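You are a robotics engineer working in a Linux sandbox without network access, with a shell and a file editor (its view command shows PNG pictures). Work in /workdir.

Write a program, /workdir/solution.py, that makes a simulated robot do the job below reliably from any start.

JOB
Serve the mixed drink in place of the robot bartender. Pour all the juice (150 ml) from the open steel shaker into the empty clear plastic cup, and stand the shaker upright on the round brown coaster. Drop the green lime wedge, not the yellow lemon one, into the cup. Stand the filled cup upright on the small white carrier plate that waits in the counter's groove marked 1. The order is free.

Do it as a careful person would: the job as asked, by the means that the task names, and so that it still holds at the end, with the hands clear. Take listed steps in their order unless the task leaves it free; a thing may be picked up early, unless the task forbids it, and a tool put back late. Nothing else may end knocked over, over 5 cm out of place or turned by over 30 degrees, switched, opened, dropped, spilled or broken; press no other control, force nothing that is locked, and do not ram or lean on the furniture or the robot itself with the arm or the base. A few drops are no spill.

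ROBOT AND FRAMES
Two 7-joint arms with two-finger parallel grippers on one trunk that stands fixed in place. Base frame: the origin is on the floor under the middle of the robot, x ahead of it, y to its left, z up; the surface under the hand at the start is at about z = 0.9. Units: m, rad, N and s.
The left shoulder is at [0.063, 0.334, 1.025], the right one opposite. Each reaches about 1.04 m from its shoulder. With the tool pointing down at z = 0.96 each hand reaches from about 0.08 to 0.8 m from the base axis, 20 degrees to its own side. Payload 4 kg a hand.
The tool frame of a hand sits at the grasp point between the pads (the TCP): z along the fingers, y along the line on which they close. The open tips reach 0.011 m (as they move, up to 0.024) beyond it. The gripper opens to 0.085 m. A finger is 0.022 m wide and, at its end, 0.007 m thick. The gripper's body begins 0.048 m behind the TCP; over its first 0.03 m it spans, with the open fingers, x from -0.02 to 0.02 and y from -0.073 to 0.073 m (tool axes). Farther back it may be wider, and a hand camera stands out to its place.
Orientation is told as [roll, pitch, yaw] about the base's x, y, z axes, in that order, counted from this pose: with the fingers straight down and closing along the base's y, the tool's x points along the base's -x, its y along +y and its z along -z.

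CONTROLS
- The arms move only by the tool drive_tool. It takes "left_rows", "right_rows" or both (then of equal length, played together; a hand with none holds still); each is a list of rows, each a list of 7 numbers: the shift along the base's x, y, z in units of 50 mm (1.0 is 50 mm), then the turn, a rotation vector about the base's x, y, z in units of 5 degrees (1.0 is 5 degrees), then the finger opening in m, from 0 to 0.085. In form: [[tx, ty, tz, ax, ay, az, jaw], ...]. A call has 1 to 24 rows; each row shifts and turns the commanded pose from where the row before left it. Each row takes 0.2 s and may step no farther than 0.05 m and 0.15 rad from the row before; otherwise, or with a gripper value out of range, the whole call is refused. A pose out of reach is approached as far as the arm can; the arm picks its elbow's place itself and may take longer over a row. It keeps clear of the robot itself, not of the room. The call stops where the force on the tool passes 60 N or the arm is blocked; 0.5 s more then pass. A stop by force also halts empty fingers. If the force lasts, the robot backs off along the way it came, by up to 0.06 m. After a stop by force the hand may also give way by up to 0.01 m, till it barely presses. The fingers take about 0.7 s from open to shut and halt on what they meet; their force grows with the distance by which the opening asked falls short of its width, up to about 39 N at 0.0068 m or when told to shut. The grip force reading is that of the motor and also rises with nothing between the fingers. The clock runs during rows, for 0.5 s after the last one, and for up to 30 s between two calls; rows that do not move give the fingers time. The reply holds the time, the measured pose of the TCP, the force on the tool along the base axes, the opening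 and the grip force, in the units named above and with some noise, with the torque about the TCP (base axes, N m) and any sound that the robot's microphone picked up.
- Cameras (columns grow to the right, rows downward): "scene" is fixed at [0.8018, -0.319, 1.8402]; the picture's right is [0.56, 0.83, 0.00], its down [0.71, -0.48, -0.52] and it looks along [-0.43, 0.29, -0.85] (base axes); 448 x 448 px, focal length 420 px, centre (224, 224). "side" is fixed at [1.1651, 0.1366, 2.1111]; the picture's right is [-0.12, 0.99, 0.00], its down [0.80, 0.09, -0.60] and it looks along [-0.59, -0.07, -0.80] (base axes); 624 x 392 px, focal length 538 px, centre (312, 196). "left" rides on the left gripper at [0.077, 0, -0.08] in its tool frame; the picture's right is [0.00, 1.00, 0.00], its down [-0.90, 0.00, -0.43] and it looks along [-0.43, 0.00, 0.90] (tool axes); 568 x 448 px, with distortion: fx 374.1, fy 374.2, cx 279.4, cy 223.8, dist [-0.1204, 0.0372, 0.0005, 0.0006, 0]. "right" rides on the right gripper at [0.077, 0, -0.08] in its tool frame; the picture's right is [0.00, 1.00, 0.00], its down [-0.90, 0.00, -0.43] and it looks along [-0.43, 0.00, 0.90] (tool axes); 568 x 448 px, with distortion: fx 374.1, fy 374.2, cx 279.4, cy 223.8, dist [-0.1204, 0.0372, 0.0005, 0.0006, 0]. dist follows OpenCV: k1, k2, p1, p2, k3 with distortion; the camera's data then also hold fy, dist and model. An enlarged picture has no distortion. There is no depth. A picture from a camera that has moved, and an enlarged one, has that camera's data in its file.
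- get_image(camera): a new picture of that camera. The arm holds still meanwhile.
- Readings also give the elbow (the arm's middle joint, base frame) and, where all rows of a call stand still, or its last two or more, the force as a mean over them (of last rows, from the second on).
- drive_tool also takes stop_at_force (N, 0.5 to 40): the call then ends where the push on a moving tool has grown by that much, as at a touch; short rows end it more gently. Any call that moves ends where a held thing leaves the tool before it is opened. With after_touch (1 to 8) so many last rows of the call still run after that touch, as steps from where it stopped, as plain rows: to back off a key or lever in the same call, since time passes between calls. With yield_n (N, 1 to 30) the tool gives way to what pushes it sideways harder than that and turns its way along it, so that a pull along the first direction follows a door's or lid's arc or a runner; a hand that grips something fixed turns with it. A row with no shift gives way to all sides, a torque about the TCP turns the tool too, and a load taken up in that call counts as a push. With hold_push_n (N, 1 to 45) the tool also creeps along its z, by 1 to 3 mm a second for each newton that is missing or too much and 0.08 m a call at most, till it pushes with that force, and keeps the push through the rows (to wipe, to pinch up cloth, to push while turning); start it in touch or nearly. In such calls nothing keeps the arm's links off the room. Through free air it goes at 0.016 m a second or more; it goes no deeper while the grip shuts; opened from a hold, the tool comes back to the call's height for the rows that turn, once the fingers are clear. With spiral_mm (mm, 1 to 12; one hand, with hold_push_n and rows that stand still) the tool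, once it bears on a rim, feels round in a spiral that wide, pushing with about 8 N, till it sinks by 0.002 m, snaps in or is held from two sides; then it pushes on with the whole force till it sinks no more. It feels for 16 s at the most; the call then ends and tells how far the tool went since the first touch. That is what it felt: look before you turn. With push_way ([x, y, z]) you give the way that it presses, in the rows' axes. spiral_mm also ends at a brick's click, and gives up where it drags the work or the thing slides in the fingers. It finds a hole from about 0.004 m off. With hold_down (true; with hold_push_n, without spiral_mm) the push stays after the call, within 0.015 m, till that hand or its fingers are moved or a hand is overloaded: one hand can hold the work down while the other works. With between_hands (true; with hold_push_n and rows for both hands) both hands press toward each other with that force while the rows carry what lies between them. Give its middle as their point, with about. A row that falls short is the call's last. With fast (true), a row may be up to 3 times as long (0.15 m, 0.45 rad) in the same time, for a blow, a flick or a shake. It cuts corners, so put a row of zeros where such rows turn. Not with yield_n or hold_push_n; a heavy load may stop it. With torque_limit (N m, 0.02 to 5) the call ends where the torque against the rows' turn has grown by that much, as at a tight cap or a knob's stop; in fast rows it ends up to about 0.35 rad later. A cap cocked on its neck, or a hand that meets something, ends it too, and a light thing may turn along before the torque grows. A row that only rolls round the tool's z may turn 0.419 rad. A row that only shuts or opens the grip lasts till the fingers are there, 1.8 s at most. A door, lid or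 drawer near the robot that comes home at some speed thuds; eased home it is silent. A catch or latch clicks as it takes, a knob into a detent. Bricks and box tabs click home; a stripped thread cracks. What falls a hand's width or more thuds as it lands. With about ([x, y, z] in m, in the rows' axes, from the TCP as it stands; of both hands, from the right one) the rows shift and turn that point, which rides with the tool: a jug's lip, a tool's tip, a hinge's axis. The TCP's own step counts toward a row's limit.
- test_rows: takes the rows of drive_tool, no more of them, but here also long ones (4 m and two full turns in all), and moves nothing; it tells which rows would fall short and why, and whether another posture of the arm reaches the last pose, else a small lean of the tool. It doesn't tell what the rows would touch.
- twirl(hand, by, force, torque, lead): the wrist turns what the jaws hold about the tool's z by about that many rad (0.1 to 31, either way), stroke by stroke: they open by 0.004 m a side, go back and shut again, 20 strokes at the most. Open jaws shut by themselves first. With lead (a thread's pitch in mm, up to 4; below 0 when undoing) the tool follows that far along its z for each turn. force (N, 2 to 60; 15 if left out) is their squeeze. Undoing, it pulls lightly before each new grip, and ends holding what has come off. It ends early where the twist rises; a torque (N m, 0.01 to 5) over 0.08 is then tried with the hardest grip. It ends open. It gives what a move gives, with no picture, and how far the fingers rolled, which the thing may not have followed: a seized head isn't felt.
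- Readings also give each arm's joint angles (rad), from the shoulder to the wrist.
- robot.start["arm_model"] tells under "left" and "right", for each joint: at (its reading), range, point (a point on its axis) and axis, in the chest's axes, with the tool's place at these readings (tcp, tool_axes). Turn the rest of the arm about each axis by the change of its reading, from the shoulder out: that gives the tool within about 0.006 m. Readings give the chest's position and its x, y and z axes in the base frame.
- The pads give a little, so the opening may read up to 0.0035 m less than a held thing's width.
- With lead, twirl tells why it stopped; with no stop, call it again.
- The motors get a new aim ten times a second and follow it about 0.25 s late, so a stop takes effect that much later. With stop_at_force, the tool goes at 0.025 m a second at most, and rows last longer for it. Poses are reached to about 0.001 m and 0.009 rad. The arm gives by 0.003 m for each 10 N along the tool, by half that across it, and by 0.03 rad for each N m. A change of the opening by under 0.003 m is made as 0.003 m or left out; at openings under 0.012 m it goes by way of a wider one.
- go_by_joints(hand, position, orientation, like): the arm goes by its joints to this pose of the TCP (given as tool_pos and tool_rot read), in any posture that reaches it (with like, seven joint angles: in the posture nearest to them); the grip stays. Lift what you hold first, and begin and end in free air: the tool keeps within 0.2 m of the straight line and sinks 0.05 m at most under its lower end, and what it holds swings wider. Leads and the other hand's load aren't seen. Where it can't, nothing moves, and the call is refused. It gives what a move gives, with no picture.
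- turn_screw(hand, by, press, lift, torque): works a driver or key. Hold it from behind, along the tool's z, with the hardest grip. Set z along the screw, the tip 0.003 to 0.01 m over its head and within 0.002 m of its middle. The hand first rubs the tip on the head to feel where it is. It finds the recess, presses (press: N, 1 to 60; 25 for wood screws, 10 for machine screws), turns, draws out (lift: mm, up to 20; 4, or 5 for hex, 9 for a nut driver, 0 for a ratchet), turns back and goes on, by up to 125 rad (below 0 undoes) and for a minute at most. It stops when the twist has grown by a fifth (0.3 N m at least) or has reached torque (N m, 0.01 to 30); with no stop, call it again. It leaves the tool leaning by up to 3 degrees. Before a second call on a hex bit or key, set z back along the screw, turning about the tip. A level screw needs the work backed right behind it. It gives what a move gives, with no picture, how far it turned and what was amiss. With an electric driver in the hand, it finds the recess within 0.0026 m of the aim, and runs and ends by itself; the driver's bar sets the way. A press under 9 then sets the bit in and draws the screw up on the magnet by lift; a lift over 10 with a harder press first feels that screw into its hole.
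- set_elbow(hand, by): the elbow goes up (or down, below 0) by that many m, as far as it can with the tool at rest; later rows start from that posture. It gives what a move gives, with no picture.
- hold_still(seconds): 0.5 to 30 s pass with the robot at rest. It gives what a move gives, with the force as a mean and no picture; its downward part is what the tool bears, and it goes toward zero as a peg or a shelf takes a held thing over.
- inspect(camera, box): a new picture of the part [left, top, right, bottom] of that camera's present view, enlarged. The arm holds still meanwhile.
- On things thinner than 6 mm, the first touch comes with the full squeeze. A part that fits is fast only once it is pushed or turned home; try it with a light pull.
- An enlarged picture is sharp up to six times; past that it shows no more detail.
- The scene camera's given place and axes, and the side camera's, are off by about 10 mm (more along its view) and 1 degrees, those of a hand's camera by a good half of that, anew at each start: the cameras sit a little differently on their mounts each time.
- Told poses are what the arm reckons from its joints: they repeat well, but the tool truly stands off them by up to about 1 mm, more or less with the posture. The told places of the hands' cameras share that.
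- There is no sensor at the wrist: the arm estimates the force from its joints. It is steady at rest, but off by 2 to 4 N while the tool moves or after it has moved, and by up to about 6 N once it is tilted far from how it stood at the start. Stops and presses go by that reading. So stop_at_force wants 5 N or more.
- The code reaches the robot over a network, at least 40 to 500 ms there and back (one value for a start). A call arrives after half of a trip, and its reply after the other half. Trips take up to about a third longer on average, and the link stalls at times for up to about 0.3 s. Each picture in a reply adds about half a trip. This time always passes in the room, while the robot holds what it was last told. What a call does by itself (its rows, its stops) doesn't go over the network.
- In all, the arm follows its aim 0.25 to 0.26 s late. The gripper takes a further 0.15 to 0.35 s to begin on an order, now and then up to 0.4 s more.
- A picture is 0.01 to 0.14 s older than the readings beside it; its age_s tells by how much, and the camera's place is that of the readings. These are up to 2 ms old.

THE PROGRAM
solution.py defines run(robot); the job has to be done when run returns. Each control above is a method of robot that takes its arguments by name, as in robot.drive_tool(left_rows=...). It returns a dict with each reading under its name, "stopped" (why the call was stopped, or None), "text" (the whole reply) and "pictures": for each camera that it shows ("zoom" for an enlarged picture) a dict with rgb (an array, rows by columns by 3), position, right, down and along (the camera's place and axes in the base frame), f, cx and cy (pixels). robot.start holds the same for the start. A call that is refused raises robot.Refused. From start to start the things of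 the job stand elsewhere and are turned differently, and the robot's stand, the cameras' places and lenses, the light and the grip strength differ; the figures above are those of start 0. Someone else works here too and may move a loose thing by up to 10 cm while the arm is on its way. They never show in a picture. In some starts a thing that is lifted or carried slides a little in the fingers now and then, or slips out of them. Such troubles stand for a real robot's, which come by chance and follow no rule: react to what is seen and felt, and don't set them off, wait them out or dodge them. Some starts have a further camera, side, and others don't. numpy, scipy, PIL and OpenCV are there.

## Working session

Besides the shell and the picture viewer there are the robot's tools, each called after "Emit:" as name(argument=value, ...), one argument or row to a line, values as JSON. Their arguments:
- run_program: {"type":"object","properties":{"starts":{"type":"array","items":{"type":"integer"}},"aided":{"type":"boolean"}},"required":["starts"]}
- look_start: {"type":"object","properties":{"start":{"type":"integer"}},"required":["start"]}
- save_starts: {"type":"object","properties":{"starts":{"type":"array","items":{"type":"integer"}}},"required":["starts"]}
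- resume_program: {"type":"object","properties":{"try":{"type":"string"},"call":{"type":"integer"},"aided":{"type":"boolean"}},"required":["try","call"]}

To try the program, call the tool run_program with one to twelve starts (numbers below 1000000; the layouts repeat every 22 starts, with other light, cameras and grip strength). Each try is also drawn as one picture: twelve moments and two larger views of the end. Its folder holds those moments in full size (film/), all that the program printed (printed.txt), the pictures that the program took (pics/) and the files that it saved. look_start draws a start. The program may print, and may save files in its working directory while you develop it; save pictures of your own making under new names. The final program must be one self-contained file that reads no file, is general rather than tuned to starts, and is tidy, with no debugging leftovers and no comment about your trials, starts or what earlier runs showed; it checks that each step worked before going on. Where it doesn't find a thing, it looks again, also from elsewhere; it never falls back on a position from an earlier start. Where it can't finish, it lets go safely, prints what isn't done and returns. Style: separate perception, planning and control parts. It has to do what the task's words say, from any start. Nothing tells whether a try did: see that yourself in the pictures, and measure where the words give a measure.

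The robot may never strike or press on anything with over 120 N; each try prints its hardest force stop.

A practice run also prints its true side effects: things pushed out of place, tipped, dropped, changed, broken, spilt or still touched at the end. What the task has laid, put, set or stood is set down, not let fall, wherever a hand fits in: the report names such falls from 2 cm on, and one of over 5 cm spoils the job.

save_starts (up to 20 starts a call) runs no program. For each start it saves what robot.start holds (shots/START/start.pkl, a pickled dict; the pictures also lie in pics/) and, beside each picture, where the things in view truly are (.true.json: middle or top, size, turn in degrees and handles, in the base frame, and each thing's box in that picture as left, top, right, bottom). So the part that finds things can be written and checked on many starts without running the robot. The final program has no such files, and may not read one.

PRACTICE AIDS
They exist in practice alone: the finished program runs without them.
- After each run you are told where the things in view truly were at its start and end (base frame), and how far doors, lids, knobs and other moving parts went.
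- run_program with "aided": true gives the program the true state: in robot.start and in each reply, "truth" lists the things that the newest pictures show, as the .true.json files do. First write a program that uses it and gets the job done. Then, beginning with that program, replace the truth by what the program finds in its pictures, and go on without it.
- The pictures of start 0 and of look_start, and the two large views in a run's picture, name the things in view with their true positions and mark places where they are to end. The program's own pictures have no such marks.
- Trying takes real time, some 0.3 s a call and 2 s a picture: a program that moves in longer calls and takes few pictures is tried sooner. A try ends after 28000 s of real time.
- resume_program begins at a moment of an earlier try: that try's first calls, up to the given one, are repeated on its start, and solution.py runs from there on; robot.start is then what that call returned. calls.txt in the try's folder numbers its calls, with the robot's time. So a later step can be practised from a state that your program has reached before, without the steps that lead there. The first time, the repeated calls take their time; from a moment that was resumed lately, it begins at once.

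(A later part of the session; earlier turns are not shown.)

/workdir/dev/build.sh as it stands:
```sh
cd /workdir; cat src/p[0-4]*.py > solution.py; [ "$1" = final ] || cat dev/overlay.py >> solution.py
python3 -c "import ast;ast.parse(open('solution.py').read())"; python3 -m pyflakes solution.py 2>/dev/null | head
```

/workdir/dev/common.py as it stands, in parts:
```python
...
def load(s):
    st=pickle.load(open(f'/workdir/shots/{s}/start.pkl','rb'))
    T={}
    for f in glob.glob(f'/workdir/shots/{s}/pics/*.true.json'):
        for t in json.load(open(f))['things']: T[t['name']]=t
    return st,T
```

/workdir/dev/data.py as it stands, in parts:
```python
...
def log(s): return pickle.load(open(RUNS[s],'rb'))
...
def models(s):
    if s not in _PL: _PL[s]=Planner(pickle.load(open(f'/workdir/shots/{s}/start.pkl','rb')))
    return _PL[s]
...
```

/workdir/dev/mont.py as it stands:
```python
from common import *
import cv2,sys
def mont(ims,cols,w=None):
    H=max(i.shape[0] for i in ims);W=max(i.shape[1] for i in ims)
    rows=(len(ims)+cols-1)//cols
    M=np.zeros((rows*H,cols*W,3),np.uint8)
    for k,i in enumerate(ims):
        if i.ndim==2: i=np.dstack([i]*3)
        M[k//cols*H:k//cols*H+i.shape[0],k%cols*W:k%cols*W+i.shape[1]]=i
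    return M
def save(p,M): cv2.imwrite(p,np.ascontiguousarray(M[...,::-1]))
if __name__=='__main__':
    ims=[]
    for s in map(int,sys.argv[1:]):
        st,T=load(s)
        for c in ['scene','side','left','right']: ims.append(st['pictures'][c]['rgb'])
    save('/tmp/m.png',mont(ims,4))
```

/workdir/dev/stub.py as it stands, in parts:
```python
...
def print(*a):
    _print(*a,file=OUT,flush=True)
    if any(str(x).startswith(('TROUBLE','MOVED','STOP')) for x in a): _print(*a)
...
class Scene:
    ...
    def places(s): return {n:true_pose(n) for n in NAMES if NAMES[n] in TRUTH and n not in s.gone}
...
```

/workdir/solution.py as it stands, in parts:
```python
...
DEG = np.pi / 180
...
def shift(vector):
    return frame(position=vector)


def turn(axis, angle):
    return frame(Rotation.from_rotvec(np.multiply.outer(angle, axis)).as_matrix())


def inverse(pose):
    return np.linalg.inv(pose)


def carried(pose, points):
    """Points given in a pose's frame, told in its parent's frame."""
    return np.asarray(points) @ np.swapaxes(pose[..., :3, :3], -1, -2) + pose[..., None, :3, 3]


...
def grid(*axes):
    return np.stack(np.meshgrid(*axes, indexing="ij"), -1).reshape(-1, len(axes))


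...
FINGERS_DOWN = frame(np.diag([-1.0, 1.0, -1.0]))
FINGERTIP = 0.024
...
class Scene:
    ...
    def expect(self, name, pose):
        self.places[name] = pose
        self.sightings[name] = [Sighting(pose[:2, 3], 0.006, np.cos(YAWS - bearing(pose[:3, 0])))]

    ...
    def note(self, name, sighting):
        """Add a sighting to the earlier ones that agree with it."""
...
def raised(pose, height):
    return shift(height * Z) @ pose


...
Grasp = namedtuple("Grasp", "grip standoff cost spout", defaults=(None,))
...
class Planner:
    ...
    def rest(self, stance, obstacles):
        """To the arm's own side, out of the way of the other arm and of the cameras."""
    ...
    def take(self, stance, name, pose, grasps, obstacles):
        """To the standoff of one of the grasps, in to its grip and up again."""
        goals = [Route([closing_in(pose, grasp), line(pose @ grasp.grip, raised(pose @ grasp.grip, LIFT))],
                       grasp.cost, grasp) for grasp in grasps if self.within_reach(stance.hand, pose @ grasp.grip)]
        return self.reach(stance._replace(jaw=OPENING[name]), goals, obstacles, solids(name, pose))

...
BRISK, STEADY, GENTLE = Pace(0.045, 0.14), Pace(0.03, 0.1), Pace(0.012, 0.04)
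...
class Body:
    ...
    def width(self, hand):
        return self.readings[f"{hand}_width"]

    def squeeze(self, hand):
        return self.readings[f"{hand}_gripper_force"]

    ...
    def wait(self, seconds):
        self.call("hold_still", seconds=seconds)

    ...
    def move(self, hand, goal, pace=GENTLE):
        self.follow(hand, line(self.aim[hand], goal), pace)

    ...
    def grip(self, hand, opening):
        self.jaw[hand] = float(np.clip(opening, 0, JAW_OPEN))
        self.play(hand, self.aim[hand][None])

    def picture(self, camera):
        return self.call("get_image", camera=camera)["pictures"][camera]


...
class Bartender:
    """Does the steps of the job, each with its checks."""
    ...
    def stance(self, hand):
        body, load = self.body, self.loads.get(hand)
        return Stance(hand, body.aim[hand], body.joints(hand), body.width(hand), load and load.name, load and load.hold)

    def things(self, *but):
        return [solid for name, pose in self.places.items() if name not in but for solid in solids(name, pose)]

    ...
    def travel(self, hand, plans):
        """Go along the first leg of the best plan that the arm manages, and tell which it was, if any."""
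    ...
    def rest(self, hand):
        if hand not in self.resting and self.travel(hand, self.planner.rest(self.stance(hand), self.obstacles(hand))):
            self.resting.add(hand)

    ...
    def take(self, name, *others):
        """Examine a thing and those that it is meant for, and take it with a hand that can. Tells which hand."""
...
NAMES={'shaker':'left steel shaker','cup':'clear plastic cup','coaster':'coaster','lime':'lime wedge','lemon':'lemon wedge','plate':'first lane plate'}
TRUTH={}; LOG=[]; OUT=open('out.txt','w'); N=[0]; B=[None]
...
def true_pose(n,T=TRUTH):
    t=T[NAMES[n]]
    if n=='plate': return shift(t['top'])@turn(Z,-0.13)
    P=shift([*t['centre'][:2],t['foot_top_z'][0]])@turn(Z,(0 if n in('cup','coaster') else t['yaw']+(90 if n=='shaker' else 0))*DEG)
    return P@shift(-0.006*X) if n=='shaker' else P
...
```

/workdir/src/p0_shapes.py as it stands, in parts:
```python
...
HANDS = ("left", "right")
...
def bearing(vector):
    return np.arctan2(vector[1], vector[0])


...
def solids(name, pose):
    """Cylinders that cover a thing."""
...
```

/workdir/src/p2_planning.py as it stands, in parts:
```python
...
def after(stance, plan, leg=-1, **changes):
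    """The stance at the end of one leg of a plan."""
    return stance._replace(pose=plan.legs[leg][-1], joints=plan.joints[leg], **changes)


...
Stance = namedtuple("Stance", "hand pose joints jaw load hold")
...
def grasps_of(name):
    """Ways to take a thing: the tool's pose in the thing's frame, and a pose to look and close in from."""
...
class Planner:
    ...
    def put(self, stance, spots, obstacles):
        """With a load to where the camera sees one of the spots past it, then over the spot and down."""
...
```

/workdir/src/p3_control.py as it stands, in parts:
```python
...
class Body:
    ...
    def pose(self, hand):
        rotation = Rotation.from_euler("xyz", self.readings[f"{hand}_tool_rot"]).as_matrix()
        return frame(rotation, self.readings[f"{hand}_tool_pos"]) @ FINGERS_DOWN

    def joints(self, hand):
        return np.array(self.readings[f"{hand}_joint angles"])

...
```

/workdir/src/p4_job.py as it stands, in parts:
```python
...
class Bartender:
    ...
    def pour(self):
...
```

View /workdir/runs/016_start8/film.png

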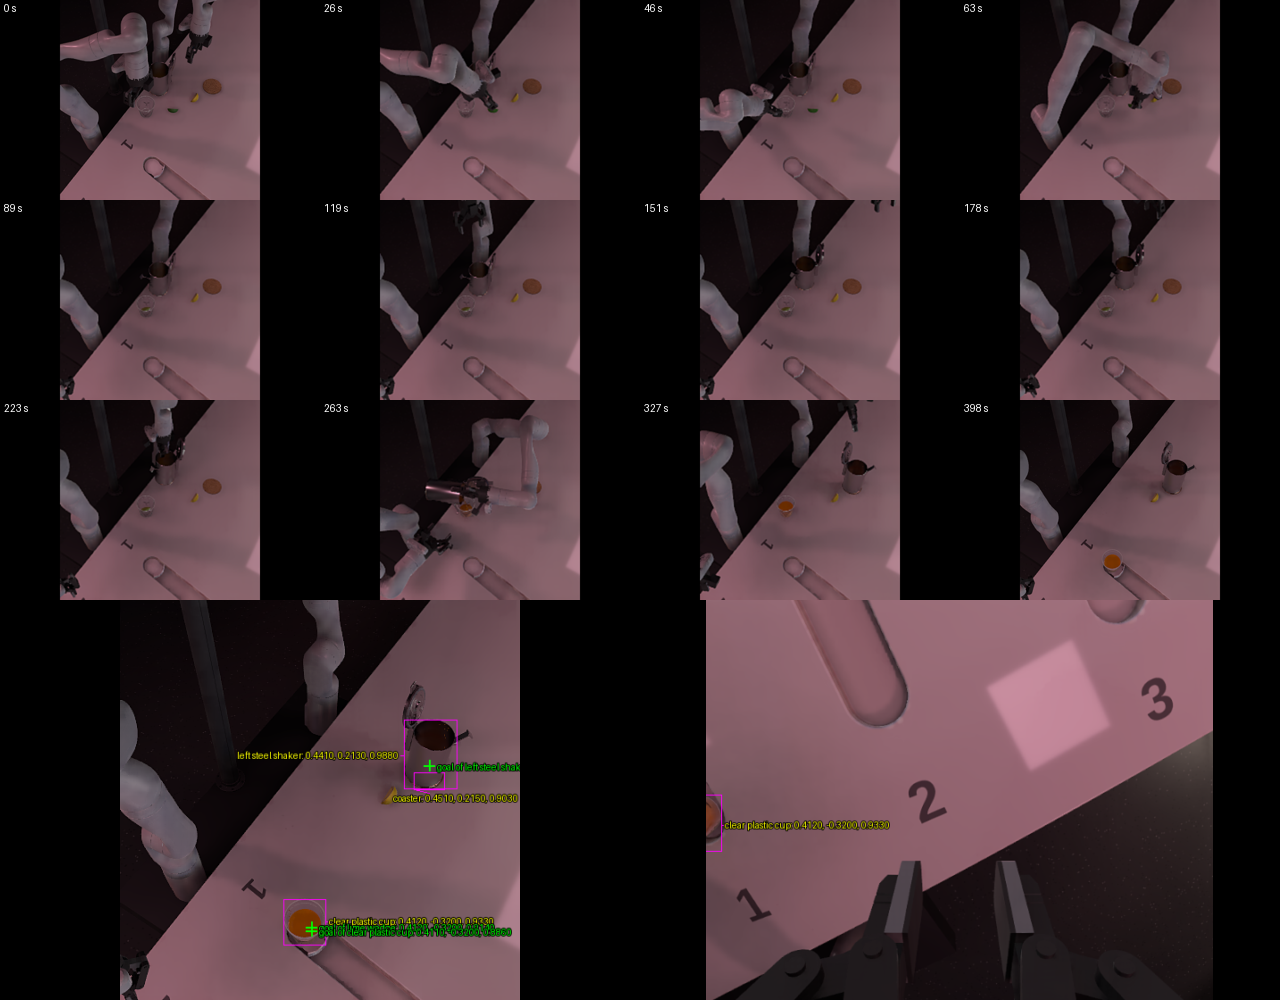

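```bash
cd /workdir; for s in 5 3 4 18; do echo == $s; grep "lime" runs/016_start$s/out.txt | grep -v "survey" | awk '$1>20' | cut -c1-110 | head -40; done; ls runs/016_start5/pics | head -50 | tr '\n' ' '; cat dev/mp.py
```

```text
== 5
23 note lime [ 0.437 -0.001  0.9  ] -59 5.1 4 err [-3.7 -2.9] -179
23 travel right close_in/pick/take/add_lime 3 [1.9, 2.2]
27 note lime [ 0.441 -0.002  0.9  ] -58 2.3 4 err [ 0.2 -3.9] -178
31 DOUBT lime let_go
55 note lime [ 0.439 -0.007  0.9  ] -66 7.8 1 err [-1.4 -8.1] 178
55 note lime [ 0.44  -0.005  0.9  ] -65 5.8 2 err [-0.3 -6.5] 179
55 note lime [ 0.439 -0.006  0.9  ] -65 7.8 3 err [-0.6 -6.9] 179
55 travel right examine/take/add_lime 62 [0.1, 0.1]
58 note lime [ 0.439 -0.005  0.9  ] -65 5.0 4 err [-0.6 -6.4] 179
58 travel right close_in/pick/take/add_lime 3 [1.3, 2.5]
61 note lime [ 0.441 -0.004  0.9  ] -63 2.4 4 err [ 0.9 -4.9] -179
65 DOUBT lime let_go
133 note lime [ 0.437 -0.003  0.9  ] -70 5.6 1 err [-1.  -4.4] 179
133 note lime [ 0.437 -0.002  0.9  ] -71 5.1 2 err [-0.5 -3. ] 178
133 note lime [ 0.437 -0.002  0.9  ] -70 5.6 3 err [-0.7 -3.5] 179
162 note lime [ 0.437 -0.003  0.9  ] -70 5.8 4 err [-0.5 -4.5] 179
165 note lime [ 0.438 -0.004  0.9  ] -70 4.7 4 err [-0.2 -5.2] 179
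173 note lime [ 0.439 -0.009  0.9  ] -62 5.8 4 err [  0.9 -10.2] -173
185 note lime [ 0.439 -0.011  0.9  ] -62 7.2 4 err [  1.5 -11.5] -173
185 travel right examine/take/add_lime 47 [0.0, 0.0]
188 note lime [ 0.44  -0.011  0.9  ] -61 7.3 4 err [  1.8 -12. ] -172
188 travel right close_in/pick/take/add_lime 3 [1.8, 1.9]
191 note lime [ 0.441 -0.005  0.9  ] -68 2.6 3 err [ 3.  -6.2] -179
195 DOUBT lime let_go
219 JUMP lime [0.44  0.016 0.9  ] -72 9.4 1 err [ 1.4 14. ] 179
219 note lime [0.441 0.011 0.9  ] -72 6.3 2 err [2.4 8.7] 179
219 note lime [0.441 0.012 0.9  ] -72 9.4 3 err [2.1 9.9] 179
219 note lime [0.44  0.006 0.9  ] -72 5.1 4 err [0.9 4. ] 179
219 note lime [0.439 0.002 0.9  ] -72 5.6 4 err [0.3 0.1] 179
219 travel right examine/take/add_lime 59 [0.1, 0.1]
222 note lime [ 0.439 -0.001  0.9  ] -72 7.3 4 err [-0.4 -3.3] 179
222 travel right close_in/pick/take/add_lime 3 [1.0, 1.5]
225 note lime [ 0.439 -0.002  0.9  ] -72 2.3 4 err [-0.  -3.7] 179
230 travel right close_in/add_lime 36 [0.1, 0.2]
== 3
23 note lime [0.378 0.161 0.9  ] -79 3.6 3 err [ 2.9 -4. ] -10
23 travel left close_in/pick/take/add_lime 3 [0.6, 0.9]
26 note lime [0.376 0.161 0.9  ] -76 2.2 4 err [ 0.5 -3.7] -7
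32 travel left close_in/add_lime 36 [0.4, 0.4]
39 JUMP lime [0.541 0.056 0.908] -55 2.5 2 err [-5.3 -2. ] 4
== 4
23 travel left close_in/pick/take/add_lime 3 [3.5, 3.9]
26 note lime [0.623 0.14  0.9  ] -60 2.2 2 err [2.8 0.3] -180
26 travel left close_in/pick/take/add_lime 6 [3.3, 3.4]
29 note lime [0.623 0.139 0.9  ] -60 2.2 3 err [ 3.1 -0.6] -180
34 travel left close_in/add_lime 0 []
34 NOWAY left close_in/add_lime
45 travel left examine/take/add_lime 20 [0.4, 0.5]
48 travel left close_in/pick/take/add_lime 3 [3.4, 3.5]
51 note lime [0.625 0.139 0.9  ] -80 2.2 2 err [ 2.4 -1.8] -180
56 travel left close_in/add_lime 14 [2.7, 2.9]
64 JUMP lime [ 0.412 -0.079  0.908] -16 2.5 2 err [-0.3  5.3] -179
== 18
23 travel right close_in/pick/take/add_lime 3 [0.9, 1.1]
27 note lime [0.499 0.059 0.9  ] -58 2.0 4 err [ 1.4 -2.8] -180
27 travel right close_in/pick/take/add_lime 3 [0.5, 1.4]
30 note lime [0.501 0.059 0.9  ] -57 2.0 4 err [ 2.6 -2.5] -179
35 travel right close_in/add_lime 36 [0.4, 0.4]
39 DOUBT lime let_go
63 JUMP lime [ 0.574 -0.088  0.908] -42 7.1 1 err [ 6.4 11. ] -13
63 note lime [ 0.574 -0.091  0.908] -31 9.3 2 err [5.8 8.1] -2
63 note lime [ 0.576 -0.093  0.908] -27 5.1 3 err [8.1 6.3] 2
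63 note lime [ 0.575 -0.093  0.908] -31 6.9 4 err [7.  6.1] -2
000_left.json 000_left.png 000_right.json 000_right.png 000_scene.json 000_scene.png 000_side.json 000_side.png 006_left.json 006_left.png 010_left.json 010_left.png 016_right.json 016_right.png 019_right.json 019_right.png 023_scene.json 023_scene.png 024_side.json 024_side.png 028_right.json 028_right.png 034_right.json 034_right.png 050_left.json 050_left.png 054_left.json 054_left.png 060_right.json 060_right.png 064_right.json 064_right.png 068_scene.json 068_scene.png 069_side.json 069_side.png 073_right.json 073_right.png 077_right.json 077_right.png 093_left.json 093_left.png 097_left.json 097_left.png 101_left.json 101_left.png 104_left.json 104_left.png 108_left.json 108_left.png import sys,cv2
from mont import *
cols=int(sys.argv[1]); g=float(sys.argv[2])
ims=[cv2.imread(f)[...,::-1] for f in sys.argv[3:]]
M=mont(ims,cols)
M=(255*(M/255.)**g).astype(np.uint8)
if M.shape[1]>2000: M=cv2.resize(M,None,fx=2000/M.shape[1],fy=2000/M.shape[1],interpolation=cv2.INTER_AREA)
save('/tmp/m.png',M)
```

```bash
cd /workdir; grep -n -i "lime" runs/013_start18/solution.py | cut -c1-170 | head -30; for d in runs/012_start5 runs/013_start4 runs/013_start17 runs/013_start18 runs/013_start12; do echo $d; head -12 $d/printed.txt | cut -c1-200; ls $d; done 2>&1 | head -90
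```

```text
1:"""Serve a mixed drink: lime into the cup, juice into the cup, shaker onto the coaster, cup onto the carrier.
180:    if name in ("lime", "lemon"):
429:        """With the lime to above the cup, and down into its mouth."""
558:OPENING = {"shaker": 0.032, "cup": 0.03, "lime": 0.048}
648:        body.grip(hand, 0.017 if name == "lime" else 0)
670:    def add_lime(self):
674:            return lambda pose: planner.take(self.stance(hand, jaw=OPENING["lime"]), "lime", pose, grasps_of("lime"),
675:                                             self.things("lime"))
676:        plans = {hand: planning(hand)(self.scene.place("lime")) for hand in HANDS}
680:        self.pick(hand, "lime", planning(hand))
714:                                          self.obstacles("right", "cup", "lime")), "watch the cup")
734:        grasp = self.pick(hand, "cup", lambda pose: self.planner.take(self.stance(hand, jaw=0.03), "cup", pose, grasps_of("cup"), self.obstacles(hand, "cup", "lime"))
745:            bartender.add_lime()
754:    bartender.scene.gone.add("lime")
760:NAMES={'shaker':'left steel shaker','cup':'clear plastic cup','coaster':'coaster','lime':'lime wedge','lemon':'lemon wedge','plate':'first lane plate'}
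792:        c=carried(W,[{'shaker':(0.006,0,0.082),'cup':(0,0,0.0465),'lime':(0,0,0.0105)}[n]])[0]
runs/012_start5
24 STOP stopped in row 8 (right hand): the held thing left the tool; the commanded pose is now the measured one
TROUBLE the right arm was stopped: stopped in row 8 (right hand): the held thing left the tool; the commanded pose is now the measured one
calls.txt
film
film.png
log.pkl
out.txt
pics
printed.txt
solution.py
runs/013_start4
25 STOP stopped in row 6 (left hand): the held thing left the tool; the commanded pose is now the measured one
TROUBLE the left arm was stopped: stopped in row 6 (left hand): the held thing left the tool; the commanded pose is now the measured one
calls.txt
film
film.png
log.pkl
out.txt
pics
printed.txt
solution.py
runs/013_start17
23 MOVED lemon [0.497, 0.1, 0.912] [0.494, 0.104, 0.912] -90.0 -99.0
23 STOP stopped in row 9 (right hand): the held thing left the tool; the commanded pose is now the measured one
TROUBLE the right arm was stopped: stopped in row 9 (right hand): the held thing left the tool; the commanded pose is now the measured one
TROUBLE the left arm has no clear way to the lime
TROUBLE the left arm has no clear way to the lime
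TROUBLE the left arm has no clear way to the lime
TROUBLE the left arm was stopped: it fell short
calls.txt
film
film.png
log.pkl
out.txt
pics
printed.txt
solution.py
runs/013_start18
16 MOVED cup [0.577, -0.094, 0.947] [0.61, -0.056, 0.947] -105.0 -105.0
24 MOVED cup [0.61, -0.056, 0.947] [0.604, -0.054, 0.947] -105.0 -99.0
24 STOP stopped in row 9 (right hand): the held thing left the tool; the commanded pose is now the measured one
TROUBLE the right arm was stopped: stopped in row 9 (right hand): the held thing left the tool; the commanded pose is now the measured one
TROUBLE the left arm has no clear way to the lime
TROUBLE the left arm has no clear way to the lime
TROUBLE the left arm has no clear way to the lime
calls.txt
film
film.png
log.pkl
out.txt
pics
printed.txt
solution.py
runs/013_start12
calls.txt
film
film.png
log.pkl
out.txt
pics
printed.txt
solution.py
```

```bash
cd /workdir/dev; ls ../runs/016_start5/pics/*right.png | tr '\n' ' ' | sed 's/..\/runs\/016_start5\/pics\///g'; python3 mp.py 2 0.7 ../runs/016_start5/pics/{028,034,073,077}_right.png
```

```text
000_right.png 016_right.png 019_right.png 028_right.png 034_right.png 060_right.png 064_right.png 073_right.png 077_right.png 121_right.png 143_right.png 156_right.png 159_right.png 188_right.png 191_right.png 195_right.png 198_right.png 203_right.png 207_right.png 209_right.png 212_right.png 220_right.png 223_right.png 226_right.png 249_right.png 252_right.png 259_right.png 262_right.png 268_right.png 271_right.png 275_right.png 
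```

View /tmp/m.png

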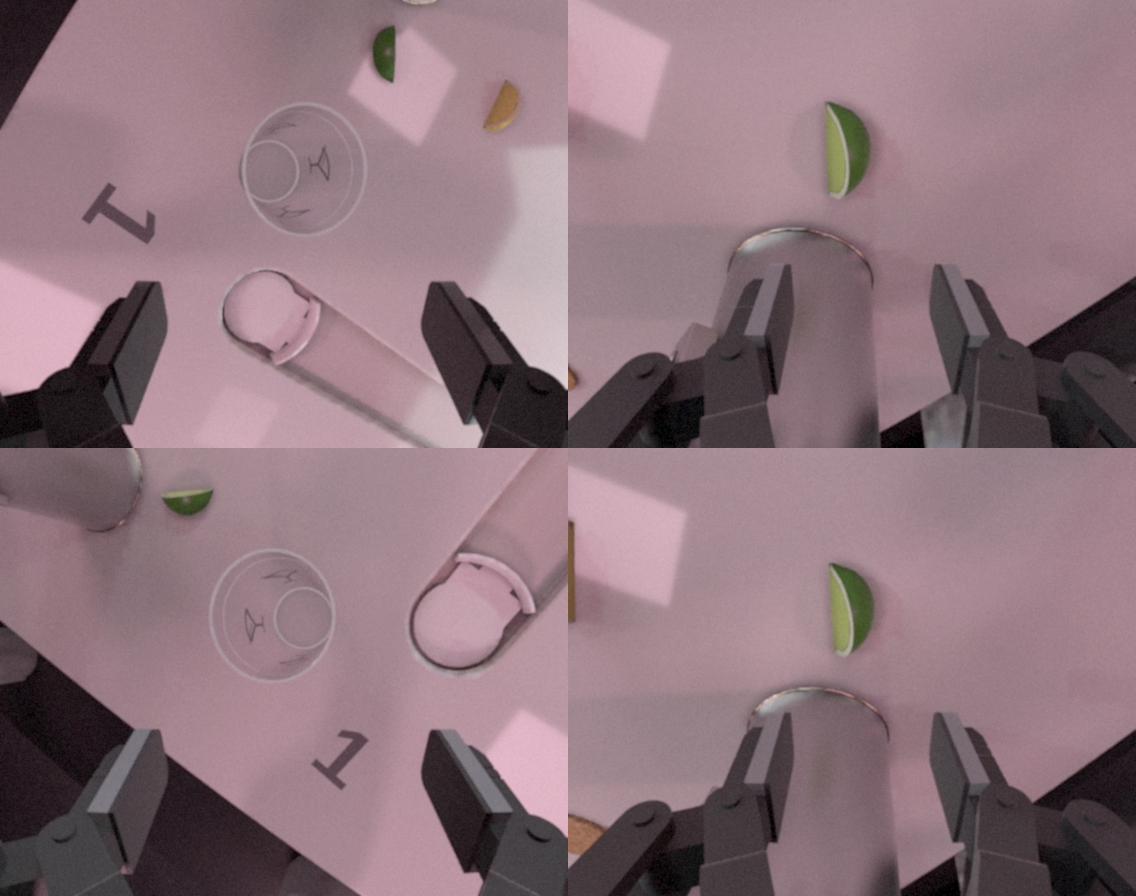

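```bash
cd /workdir; cat > dev/probe_lime.py <<'E'

def run(robot):
    TRUTH.update({t['name']:t for t in robot.start.get('truth',[])})
    b=Bartender(robot); body=b.body; hand='right'
    def tr():
        body.picture('scene'); body.picture(hand); return TRUTH['lime wedge']
    for n in NAMES:
        if NAMES[n] in TRUTH: b.scene.expect(n,true_pose(n))
    b.rest('left')
    body.jaw[hand]=0.048
    print(TRUTH['lime wedge'])
    first=True; end=None
    for h,roll,pitch,ops in VARIANTS:
        P=true_pose('lime'); P[2,3]=0.9
        def grip_for(end):
            G=turn(Z,end*DEG)@FINGERS_DOWN@turn(Y,pitch*DEG)
            G=turn(X,roll*DEG)@G
            w=0.022; tip=FINGERTIP-0.13*w
            corners=carried(G,grid((-.011,.011),(-w/2-.007,w/2+.007),[tip]))
            mid=carried(G,[(0,0,tip)])[0]
            return shift([-mid[0],-mid[1],h-corners[:,2].min()])@G
        if first:
            gs=[Grasp(grip_for(e),raised(grip_for(e),0.085),0,e) for e in (0,180)]
            plan=b.travel(hand,b.planner.take(b.stance(hand),'lime',P,gs,b.things('lime'))); end=plan.note.spout; first=False
        G=P@grip_for(end)
        body.move(hand,raised(G,0.03),STEADY); body.move(hand,G)
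        s=f'h{h*1e3:.1f} roll {roll} pitch {pitch} F{body.readings[hand+"_force"]}:'
        try:
            for o in ops:
                body.grip(hand,o); s+=f' [{o*1e3:.0f} w{body.width(hand)*1e3:.1f} f{body.squeeze(hand):.0f}]'
            body.move(hand,raised(G,0.015))
            for k in range(3):
                t=tr(); s+=f" | z{(t['centre'][2]-0.925)*1e3:.0f} t{t['tilt']:.0f} w{body.width(hand)*1e3:.1f} f{body.squeeze(hand):.0f}"
                if k<2: body.wait(4)
            body.move(hand,raised(G,0.003))
        except Trouble as e: s+=' LOST'
        body.grip(hand,0.048); body.move(hand,raised(G,0.04),STEADY); t=tr(); print(s,'after',t['tilt'])
        if t['tilt']>20: print(t); break
E
sh dev/build.sh; cat dev/probe_lime.py >> solution.py; echo "VARIANTS=[(.0055,0,0,[.017]),(.0015,0,0,[.0205]),(.0015,0,0,[.017]),(.0015,12,0,[.017]),(.0015,-12,0,[.017]),(.0045,0,15,[.017]),(.0015,0,15,[.017]),(.0015,0,0,[0]),(.0055,0,0,[0])]" >> solution.py
```

```text
(no output)
```

Emit:
run_program(
  starts=[7,9],
  aided=true,
)

```text
start 7: the program crashed; ended at 86 s after 64 calls; force stops 0; side effects: none; picture: runs/017_start7/film.png
truly, at the start (base frame, m): left steel shaker middle [0.355, 0.227, 0.982], turned -63.0 degrees; clear plastic cup middle [0.295, -0.066, 0.947], turned 11.0 degrees; coaster middle [0.459, 0.439, 0.903], turned 104.0 degrees; lime wedge middle [0.6, 0.05, 0.91], turned -57.0 degrees; first lane plate top [0.461, -0.32, 0.886], turned -90.0 degrees; left steel shaker lid middle [0.405, 0.253, 1.115], turned to 95.0 degrees (shut 0.0, open 105.0); left steel shaker clip middle [0.318, 0.157, 1.039], turned to 50.0 degrees (shut 0.0, open 50.0); first lane carrier middle [0.479, -0.322, 0.885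], slid to 0.9 (shut 0.0, open 0.9); lemon wedge middle [0.6, 0.138, 0.912], turned -90.0 degrees
truly, at the end (base frame, m): left steel shaker middle [0.355, 0.227, 0.982], turned -63.0 degrees; clear plastic cup middle [0.295, -0.066, 0.947], turned 11.0 degrees; coaster middle [0.459, 0.439, 0.903], turned 104.0 degrees; lime wedge middle [0.597, 0.047, 0.91], turned -57.0 degrees; first lane plate top [0.461, -0.32, 0.886], turned -90.0 degrees; lemon wedge middle [0.6, 0.138, 0.912], turned -90.0 degrees; left steel shaker clip middle [0.318, 0.157, 1.039], turned to 50.0 degrees (shut 0.0, open 50.0); left steel shaker lid middle [0.405, 0.253, 1.115], turned to 95.0 degrees (shut 0.0, open 105.0); first lane carrier middle [0.479, -0.322, 0.885], slid to 0.9 (shut 0.0, open 0.9)
truly, parts that move: left steel shaker lid turns from 0 (shut) to 105 (open) degrees: 95 at the start, 95 to 95 on the way, 95 at the end; left steel shaker clip turns from 0 (shut) to 50 (open) degrees: 50 at the start, 50 to 50 on the way, 50 at the end; first lane carrier slides from 0 (shut) to 900 (open) mm: 900 at the start, 900 to 900 on the way, 900 at the end
{'name': 'lime wedge', 'centre': [0.6, 0.05, 0.91], 'size': [0.056, 0.024, 0.021], 'yaw': -57.0, 'tilt': 0, 'foot_top_z': [0.9, 0.921]}
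h5.5 roll 0 pitch 0 F[0.5, 0.1, 0.9]: [17 w19.7 f14] | z0 t0 w19.7 f14 | z0 t0 w19.7 f15 | z0 t0 w19.7 f14 after 0
h1.5 roll 0 pitch 0 F[0.4, 0.9, 0.9]: [20 w22.1 f10] | z-1 t2 w22.1 f10 | z-1 t2 w22.1 f10 | z-1 t2 w22.1 f10 after 0
h1.5 roll 0 pitch 0 F[1.5, -0.5, 1.0]: [17 w21.8 f26] | z-1 t0 w21.8 f26 | z-1 t0 w21.8 f27 | z-1 t1 w21.8 f27 after 0
59 STOP stopped in row 5 (right hand): the held thing left the tool; the comma
h1.5 roll 12 pitch 0 F[1.0, 0.4, 4.7]: [17 w18.7 f10] LOST after 0
Traceback (most recent call last):
  File "solution.py", line 1380, in run
    body.move(hand,raised(G,0.03),STEADY); body.move(hand,G)
    ~~~~~~~~~^^^^^^^^^^^^^^^^^^^^^^^^^^^^
  File "solution.py", line 920, in move
    self.follow(hand, line(self.aim[hand], goal), pace)
    ~~~~~~~~~~~^^^^^^^^^^^^^^^^^^^^^^^^^^^^^^^^^^^^^^^^
  File "solution.py", line 917, in follow
    raise Trouble(f"the {hand} arm was stopped: {stopped}")
<run_path>.Trouble: the right arm was stopped: it fell short

start 9: the program crashed; ended at 86 s after 57 calls; force stops 0; side effects: none; picture: runs/017_start9/film.png
truly, at the start (base frame, m): left steel shaker middle [0.354, 0.26, 0.982], turned -14.0 degrees; clear plastic cup middle [0.373, -0.012, 0.947], turned 45.0 degrees; coaster middle [0.29, 0.495, 0.903], turned -138.0 degrees; lime wedge middle [0.605, 0.036, 0.91], turned 104.0 degrees; first lane plate top [0.461, -0.27, 0.886], turned -90.0 degrees; left steel shaker lid middle [0.368, 0.315, 1.115], turned to 95.0 degrees (shut 0.0, open 105.0); left steel shaker clip middle [0.384, 0.187, 1.039], turned to 50.0 degrees (shut 0.0, open 50.0); lemon wedge middle [0.6, 0.28, 0.912], turned -90.0 degrees; first lane carrier middle [0.479, -0.272, 0.885], slid to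 0.9 (shut 0.0, open 0.9)
truly, at the end (base frame, m): left steel shaker middle [0.354, 0.26, 0.982], turned -14.0 degrees; clear plastic cup middle [0.373, -0.012, 0.947], turned 45.0 degrees; coaster middle [0.29, 0.495, 0.903], turned -138.0 degrees; lime wedge middle [0.608, 0.036, 0.91], turned 103.0 degrees; first lane plate top [0.461, -0.27, 0.886], turned -90.0 degrees; lemon wedge middle [0.6, 0.28, 0.912], turned -90.0 degrees; left steel shaker clip middle [0.384, 0.187, 1.039], turned to 50.0 degrees (shut 0.0, open 50.0); first lane carrier middle [0.479, -0.272, 0.885], slid to 0.9 (shut 0.0, open 0.9); left steel shaker lid middle [0.368, 0.315, 1.115], turned to 95.0 degrees (shut 0.0, open 105.0)
truly, parts that move: left steel shaker lid turns from 0 (shut) to 105 (open) degrees: 95 at the start, 95 to 95 on the way, 95 at the end; left steel shaker clip turns from 0 (shut) to 50 (open) degrees: 50 at the start, 50 to 50 on the way, 50 at the end; first lane carrier slides from 0 (shut) to 900 (open) mm: 900 at the start, 900 to 900 on the way, 900 at the end
{'name': 'lime wedge', 'centre': [0.605, 0.036, 0.91], 'size': [0.056, 0.024, 0.021], 'yaw': 104.0, 'tilt': 0, 'foot_top_z': [0.9, 0.921]}
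h5.5 roll 0 pitch 0 F[0.6, -0.5, -0.2]: [17 w19.2 f3] | z1 t1 w18.9 f3 | z1 t1 w18.9 f3 | z1 t1 w18.9 f3 after 0
h1.5 roll 0 pitch 0 F[-0.8, -1.0, -0.1]: [20 w21.9 f3] | z-1 t1 w21.9 f3 | z-1 t1 w21.9 f3 | z-1 t1 w21.9 f2 after 0
h1.5 roll 0 pitch 0 F[-0.4, -2.5, 0.0]: [17 w21.3 f8] | z-1 t2 w21.3 f8 | z-1 t2 w21.3 f9 | z-1 t2 w21.3 f9 after 0
Traceback (most recent call last):
  File "solution.py", line 1380, in run
    body.move(hand,raised(G,0.03),STEADY); body.move(hand,G)
    ~~~~~~~~~^^^^^^^^^^^^^^^^^^^^^^^^^^^^
  File "solution.py", line 920, in move
    self.follow(hand, line(self.aim[hand], goal), pace)
    ~~~~~~~~~~~^^^^^^^^^^^^^^^^^^^^^^^^^^^^^^^^^^^^^^^^
  File "solution.py", line 917, in follow
    raise Trouble(f"the {hand} arm was stopped: {stopped}")
<run_path>.Trouble: the right arm was stopped: it fell short
```

```bash
cd /workdir; python3 - <<'E'
s=open('dev/probe_lime.py').read()
s=s.replace("for h,roll,pitch,ops in VARIANTS:","for h,roll,pitch,ops in VARIANTS:\n        body.jaw[hand]=0.075")
s=s.replace("G=turn(X,roll*DEG)@G","G=turn(Z,roll*DEG)@G").replace("w=0.022;","w=0.022 if roll<60 else 0.054;").replace("roll {roll}","yaw {roll}")
s=s.replace("if first:","if True:").replace("body.grip(hand,0.048)","body.grip(hand,0.075)")
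open('dev/probe_lime.py','w').write(s)
E
sh dev/build.sh; cat dev/probe_lime.py >> solution.py; echo "VARIANTS=[(.0015,0,0,[0]),(.008,0,0,[0]),(.012,0,0,[0]),(.0015,0,15,[.015]),(.0015,0,-15,[0]),(.0015,0,30,[.014]),(.0015,20,0,[.015]),(.0015,90,0,[.051]),(.008,90,0,[.045]),(.0015,90,20,[.049])]" >> solution.py
cd dev; python3 - <<'E'
from data import *
for s in (5,3,4,18):
  for e in pickle.load(open(f'/workdir/runs/016_start{s}/log.pkl','rb')):
    if e['tag'].startswith('close_in/pick/take/add_lime'):
        P=e['stances'][e['camera']][1]; L=true_pose('lime',e['truth']); G=inverse(L)@P
        print(s,e['n'],'tool z in lime frame',G[:3,2],'y',G[:3,1])
E
```

```text
5 27 tool z in lime frame [ 0.257  0.005 -0.966] y [-0.018  1.     0.   ]
5 61 tool z in lime frame [ 0.255 -0.009 -0.967] y [ 0.017  1.    -0.005]
5 191 tool z in lime frame [ 0.492  0.07  -0.868] y [-0.138  0.99   0.002]
5 225 tool z in lime frame [-0.259  0.007 -0.966] y [0.016 1.    0.003]
3 26 tool z in lime frame [ 0.  0. -1.] y [-0.173 -0.985  0.   ]
4 26 tool z in lime frame [-0.261  0.011 -0.965] y [0.036 0.999 0.002]
4 29 tool z in lime frame [ 0.004  0.002 -1.   ] y [0.001 1.    0.002]
4 51 tool z in lime frame [-0.259  0.007 -0.966] y [-0.005  1.     0.009]
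18 27 tool z in lime frame [ 0.  0. -1.] y [0.017 1.    0.   ]
18 30 tool z in lime frame [ 0.    -0.002 -1.   ] y [-0.002  1.    -0.002]
```

Emit:
run_program(
  starts=[7,9],
  aided=true,
)

```text
start 7: the program ran to its end; ended at 259 s after 192 calls; force stops 0; side effects: none; picture: runs/018_start7/film.png
truly, at the start (base frame, m): left steel shaker middle [0.355, 0.227, 0.982], turned -63.0 degrees; clear plastic cup middle [0.295, -0.066, 0.947], turned 11.0 degrees; coaster middle [0.459, 0.439, 0.903], turned 104.0 degrees; lime wedge middle [0.6, 0.05, 0.91], turned -57.0 degrees; first lane plate top [0.461, -0.32, 0.886], turned -90.0 degrees; left steel shaker lid middle [0.405, 0.253, 1.115], turned to 95.0 degrees (shut 0.0, open 105.0); left steel shaker clip middle [0.318, 0.157, 1.039], turned to 50.0 degrees (shut 0.0, open 50.0); first lane carrier middle [0.479, -0.322, 0.885], slid to 0.9 (shut 0.0, open 0.9); lemon wedge middle [0.6, 0.138, 0.912], turned -90.0 degrees
truly, at the end (base frame, m): left steel shaker middle [0.355, 0.227, 0.982], turned -63.0 degrees; clear plastic cup middle [0.295, -0.066, 0.947], turned 11.0 degrees; coaster middle [0.459, 0.439, 0.903], turned 104.0 degrees; lime wedge middle [0.595, 0.044, 0.91], turned -41.0 degrees; first lane plate top [0.461, -0.32, 0.886], turned -90.0 degrees; lemon wedge middle [0.6, 0.138, 0.912], turned -90.0 degrees; left steel shaker clip middle [0.318, 0.157, 1.039], turned to 50.0 degrees (shut 0.0, open 50.0); left steel shaker lid middle [0.405, 0.253, 1.115], turned to 95.0 degrees (shut 0.0, open 105.0); first lane carrier middle [0.479, -0.322, 0.885], slid to 0.9 (shut 0.0, open 0.9)
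truly, parts that move: left steel shaker lid turns from 0 (shut) to 105 (open) degrees: 95 at the start, 95 to 95 on the way, 95 at the end; left steel shaker clip turns from 0 (shut) to 50 (open) degrees: 50 at the start, 50 to 50 on the way, 50 at the end; first lane carrier slides from 0 (shut) to 900 (open) mm: 900 at the start, 900 to 900 on the way, 900 at the end
{'name': 'lime wedge', 'centre': [0.6, 0.05, 0.91], 'size': [0.056, 0.024, 0.021], 'yaw': -57.0, 'tilt': 0, 'foot_top_z': [0.9, 0.921]}
h1.5 yaw 0 pitch 0 F[0.4, -0.2, 1.2]: [0 w21.8 f44] | z0 t0 w21.8 f44 | z0 t0 w21.8 f44 | z0 t0 w21.8 f44 after 0
h8.0 yaw 0 pitch 0 F[0.9, -0.5, 2.2]: [0 w16.7 f44] | z1 t0 w16.7 f44 | z1 t0 w16.7 f43 | z1 t0 w16.7 f44 after 0
h12.0 yaw 0 pitch 0 F[0.4, 0.6, 1.3]: [0 w13.3 f44] | z1 t0 w13.3 f43 | z0 t0 w13.3 f44 | z0 t0 w13.3 f44 after 0
h1.5 yaw 0 pitch 15 F[0.9, -0.4, 2.6]: [15 w20.4 f36] | z-1 t3 w20.1 f25 | z-2 t3 w20.1 f24 | z-2 t3 w20.1 f24 after 0
h1.5 yaw 0 pitch -15 F[1.5, 0.6, 1.7]: [0 w20.1 f44] | z-3 t6 w18.4 f44 | z-3 t6 w18.4 f44 | z-3 t6 w18.4 f43 after 0
h1.5 yaw 0 pitch 30 F[-0.4, 0.1, 1.9]: [14 w20.4 f43] | z-1 t3 w20.1 f41 | z-1 t3 w20.1 f40 | z-1 t3 w20.1 f40 after 0
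h1.5 yaw 20 pitch 0 F[1.4, -0.8, 2.2]: [15 w20.4 f27] | z-3 t5 w19.7 f23 | z-3 t5 w19.7 f23 | z-3 t5 w19.7 f23 after 0
h1.5 yaw 90 pitch 0 F[0.6, 0.0, 1.1]: [51 w54.4 f16] | z-2 t0 w54.4 f15 | z-2 t0 w54.4 f15 | z-2 t0 w54.4 f15 after 0
h8.0 yaw 90 pitch 0 F[0.7, 0.3, 1.0]: [45 w50.3 f27] | z0 t0 w50.3 f27 | z0 t0 w50.3 f27 | z0 t0 w50.3 f27 after 0
h1.5 yaw 90 pitch 20 F[1.2, 0.6, 3.2]: [49 w53.0 f26] | z-1 t1 w53.0 f27 | z-1 t1 w53.0 f27 | z-1 t1 w53.0 f27 after 0

start 9: the program ran to its end; ended at 285 s after 186 calls; force stops 0; side effects: none; picture: runs/018_start9/film.png
truly, at the start (base frame, m): left steel shaker middle [0.354, 0.26, 0.982], turned -14.0 degrees; clear plastic cup middle [0.373, -0.012, 0.947], turned 45.0 degrees; coaster middle [0.29, 0.495, 0.903], turned -138.0 degrees; lime wedge middle [0.605, 0.036, 0.91], turned 104.0 degrees; first lane plate top [0.461, -0.27, 0.886], turned -90.0 degrees; left steel shaker lid middle [0.368, 0.315, 1.115], turned to 95.0 degrees (shut 0.0, open 105.0); left steel shaker clip middle [0.384, 0.187, 1.039], turned to 50.0 degrees (shut 0.0, open 50.0); lemon wedge middle [0.6, 0.28, 0.912], turned -90.0 degrees; first lane carrier middle [0.479, -0.272, 0.885], slid to 0.9 (shut 0.0, open 0.9)
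truly, at the end (base frame, m): left steel shaker middle [0.354, 0.26, 0.982], turned -14.0 degrees; clear plastic cup middle [0.373, -0.012, 0.947], turned 45.0 degrees; coaster middle [0.29, 0.495, 0.903], turned -138.0 degrees; lime wedge middle [0.614, 0.041, 0.91], turned 116.0 degrees; first lane plate top [0.461, -0.27, 0.886], turned -90.0 degrees; lemon wedge middle [0.6, 0.28, 0.912], turned -90.0 degrees; left steel shaker clip middle [0.384, 0.187, 1.039], turned to 50.0 degrees (shut 0.0, open 50.0); first lane carrier middle [0.479, -0.272, 0.885], slid to 0.9 (shut 0.0, open 0.9); left steel shaker lid middle [0.368, 0.315, 1.115], turned to 95.0 degrees (shut 0.0, open 105.0)
truly, parts that move: left steel shaker lid turns from 0 (shut) to 105 (open) degrees: 95 at the start, 95 to 95 on the way, 95 at the end; left steel shaker clip turns from 0 (shut) to 50 (open) degrees: 50 at the start, 50 to 50 on the way, 50 at the end; first lane carrier slides from 0 (shut) to 900 (open) mm: 900 at the start, 900 to 900 on the way, 900 at the end
{'name': 'lime wedge', 'centre': [0.605, 0.036, 0.91], 'size': [0.056, 0.024, 0.021], 'yaw': 104.0, 'tilt': 0, 'foot_top_z': [0.9, 0.921]}
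h1.5 yaw 0 pitch 0 F[0.6, 0.2, -0.2]: [0 w21.6 f23] | z0 t1 w21.6 f23 | z0 t1 w21.6 f23 | z0 t1 w21.3 f23 after 0
h8.0 yaw 0 pitch 0 F[-0.7, -0.5, -0.2]: [0 w15.9 f23] | z0 t0 w15.9 f22 | z0 t0 w15.9 f22 | z0 t0 w15.9 f23 after 0
h12.0 yaw 0 pitch 0 F[-0.5, -0.8, 1.3]: [0 w12.7 f23] | z0 t0 w12.7 f23 | z1 t0 w12.7 f23 | z1 t0 w12.7 f23 after 0
h1.5 yaw 0 pitch 15 F[0.7, -0.5, 0.5]: [15 w20.8 f13] | z-1 t3 w20.0 f13 | z-1 t3 w20.0 f12 | z-1 t3 w20.0 f12 after 0
h1.5 yaw 0 pitch -15 F[-1.6, -0.8, -1.0]: [0 w20.8 f23] | z-1 t2 w20.5 f22 | z-1 t2 w20.5 f23 | z-1 t3 w20.0 f23 after 0
h1.5 yaw 0 pitch 30 F[-0.9, -2.6, -0.8]: [14 w21.3 f15] | z0 t0 w21.3 f14 | z0 t0 w21.3 f14 | z0 t0 w21.3 f13 after 0
h1.5 yaw 20 pitch 0 F[-1.0, -0.9, 0.4]: [15 w20.8 f13] | z-2 t2 w20.8 f13 | z-2 t2 w20.8 f13 | z-2 t2 w20.8 f14 after 0
h1.5 yaw 90 pitch 0 F[-0.1, -1.8, 0.0]: [51 w54.8 f8] | z-1 t0 w54.8 f8 | z-1 t0 w54.8 f8 | z-1 t0 w54.8 f8 after 0
h8.0 yaw 90 pitch 0 F[0.2, 0.0, -1.1]: [45 w50.5 f10] | z0 t0 w50.5 f11 | z0 t0 w50.5 f10 | z0 t0 w50.5 f11 after 0
182 STOP stopped in row 4 (right hand): the held thing left the tool; the comma
h1.5 yaw 90 pitch 20 F[0.8, -1.1, -0.9]: [49 w50.0 f1] LOST after 0
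```

```bash
cd /workdir/dev; cat > dbg.py <<'E'
from data import *
for s in (9,3):
    e=pickle.load(open(f'/workdir/runs/016_start{s}/log.pkl','rb'))[-1]; pl=models(s); places=e['places']; places.pop('lime',None)
    things=lambda *but:[so for n,p in places.items() if n not in but for so in solids(n,p)]
    print(s,{n:(p[:2,3],round(bearing(p[:3,0])/DEG)) for n,p in places.items()})
    for h in HANDS:
        st=Stance(*e['stances'][h]); print(h,st.pose[:3,3],st.joints)
        tk=pl.take(st,'shaker',places['shaker'],grasps_of('shaker'),things('shaker'))
        for take in tk:
            ld=after(st,take,jaw=.006,load='shaker',hold=inverse(take.note.grip))
            po=pl.pour(ld,places['cup'],take.note.spout,things('shaker','cup'))
            pu=pl.put(after(ld,po[0],0),[places['coaster'][:3,3]+.006*Z],things('shaker')) if po else None
            print('  take',round(take.cost,1),round(take.note.cost,1),take.joints[-1],'pours',len(po),[round(p.cost,1) for p in po[:2]],'puts',pu and len(pu))
print(pl.models['left'].low,pl.models['left'].high)
E
python3 dbg.py; grep -h "travel\|plan" ../runs/011_start3/out.txt ../runs/012_start9/out.txt | cut -c1-120 | head -40
```

```text
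9 {'shaker': (array([0.353, 0.254]), 76), 'coaster': (array([0.29 , 0.493]), 0), 'plate': (array([ 0.457, -0.269]), -7), 'lemon': (array([0.597, 0.281]), -87), 'cup': (array([ 0.372, -0.012]), 0)}
left [0.394 0.    1.069] [-1.731 -0.658 -1.812  1.276 -0.635  1.662  2.409]
  take 0.2 0.0 [-1.801 -0.429 -1.544  1.614 -0.428  1.543  2.367] pours 0 [] puts None
  take 0.7 0.3 [-1.36  -0.47  -1.031  1.832 -0.399  1.566  1.919] pours 0 [] puts None
  take 1.2 1.0 [-1.663 -0.446 -1.488  1.638 -0.352  1.466  2.283] pours 0 [] puts None
right [ 0.3  -0.66  1.24] [ 0.117 -0.161  0.925  1.412  0.115  1.388  2.054]
  take 2.0 1.3 [ 0.996  0.802 -0.529  0.605  0.343  1.676 -2.836] pours 5 [np.float64(0.2), np.float64(0.4)] puts []
  take 3.0 2.4 [ 0.891  0.677 -0.538  0.879  0.248  1.404 -2.83 ] pours 7 [np.float64(0.2), np.float64(0.2)] puts []
  take 4.4 3.9 [ 0.755  0.569 -0.589  1.145  0.155  1.099 -2.782] pours 8 [np.float64(0.3), np.float64(0.3)] puts []
3 {'shaker': (array([0.535, 0.401]), -113), 'coaster': (array([0.695, 0.517]), 0), 'plate': (array([ 0.508, -0.265]), -7), 'lemon': (array([0.646, 0.317]), -90), 'cup': (array([0.533, 0.046]), 0)}
left [0.521 0.068 1.069] [ 0.908  0.602  0.799  1.082 -0.419  1.606  0.826]
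right [ 0.3   -0.66   1.239] [ 0.119 -0.159  0.935  1.412  0.105  1.386  2.063]
[-3.054 -2.199 -3.054  0.035 -3.054 -2.042 -3.054] [3.054 2.199 3.054 2.531 3.054 2.042 3.054]grep: ../runs/011_start3/out.txt: No such file or directory
```

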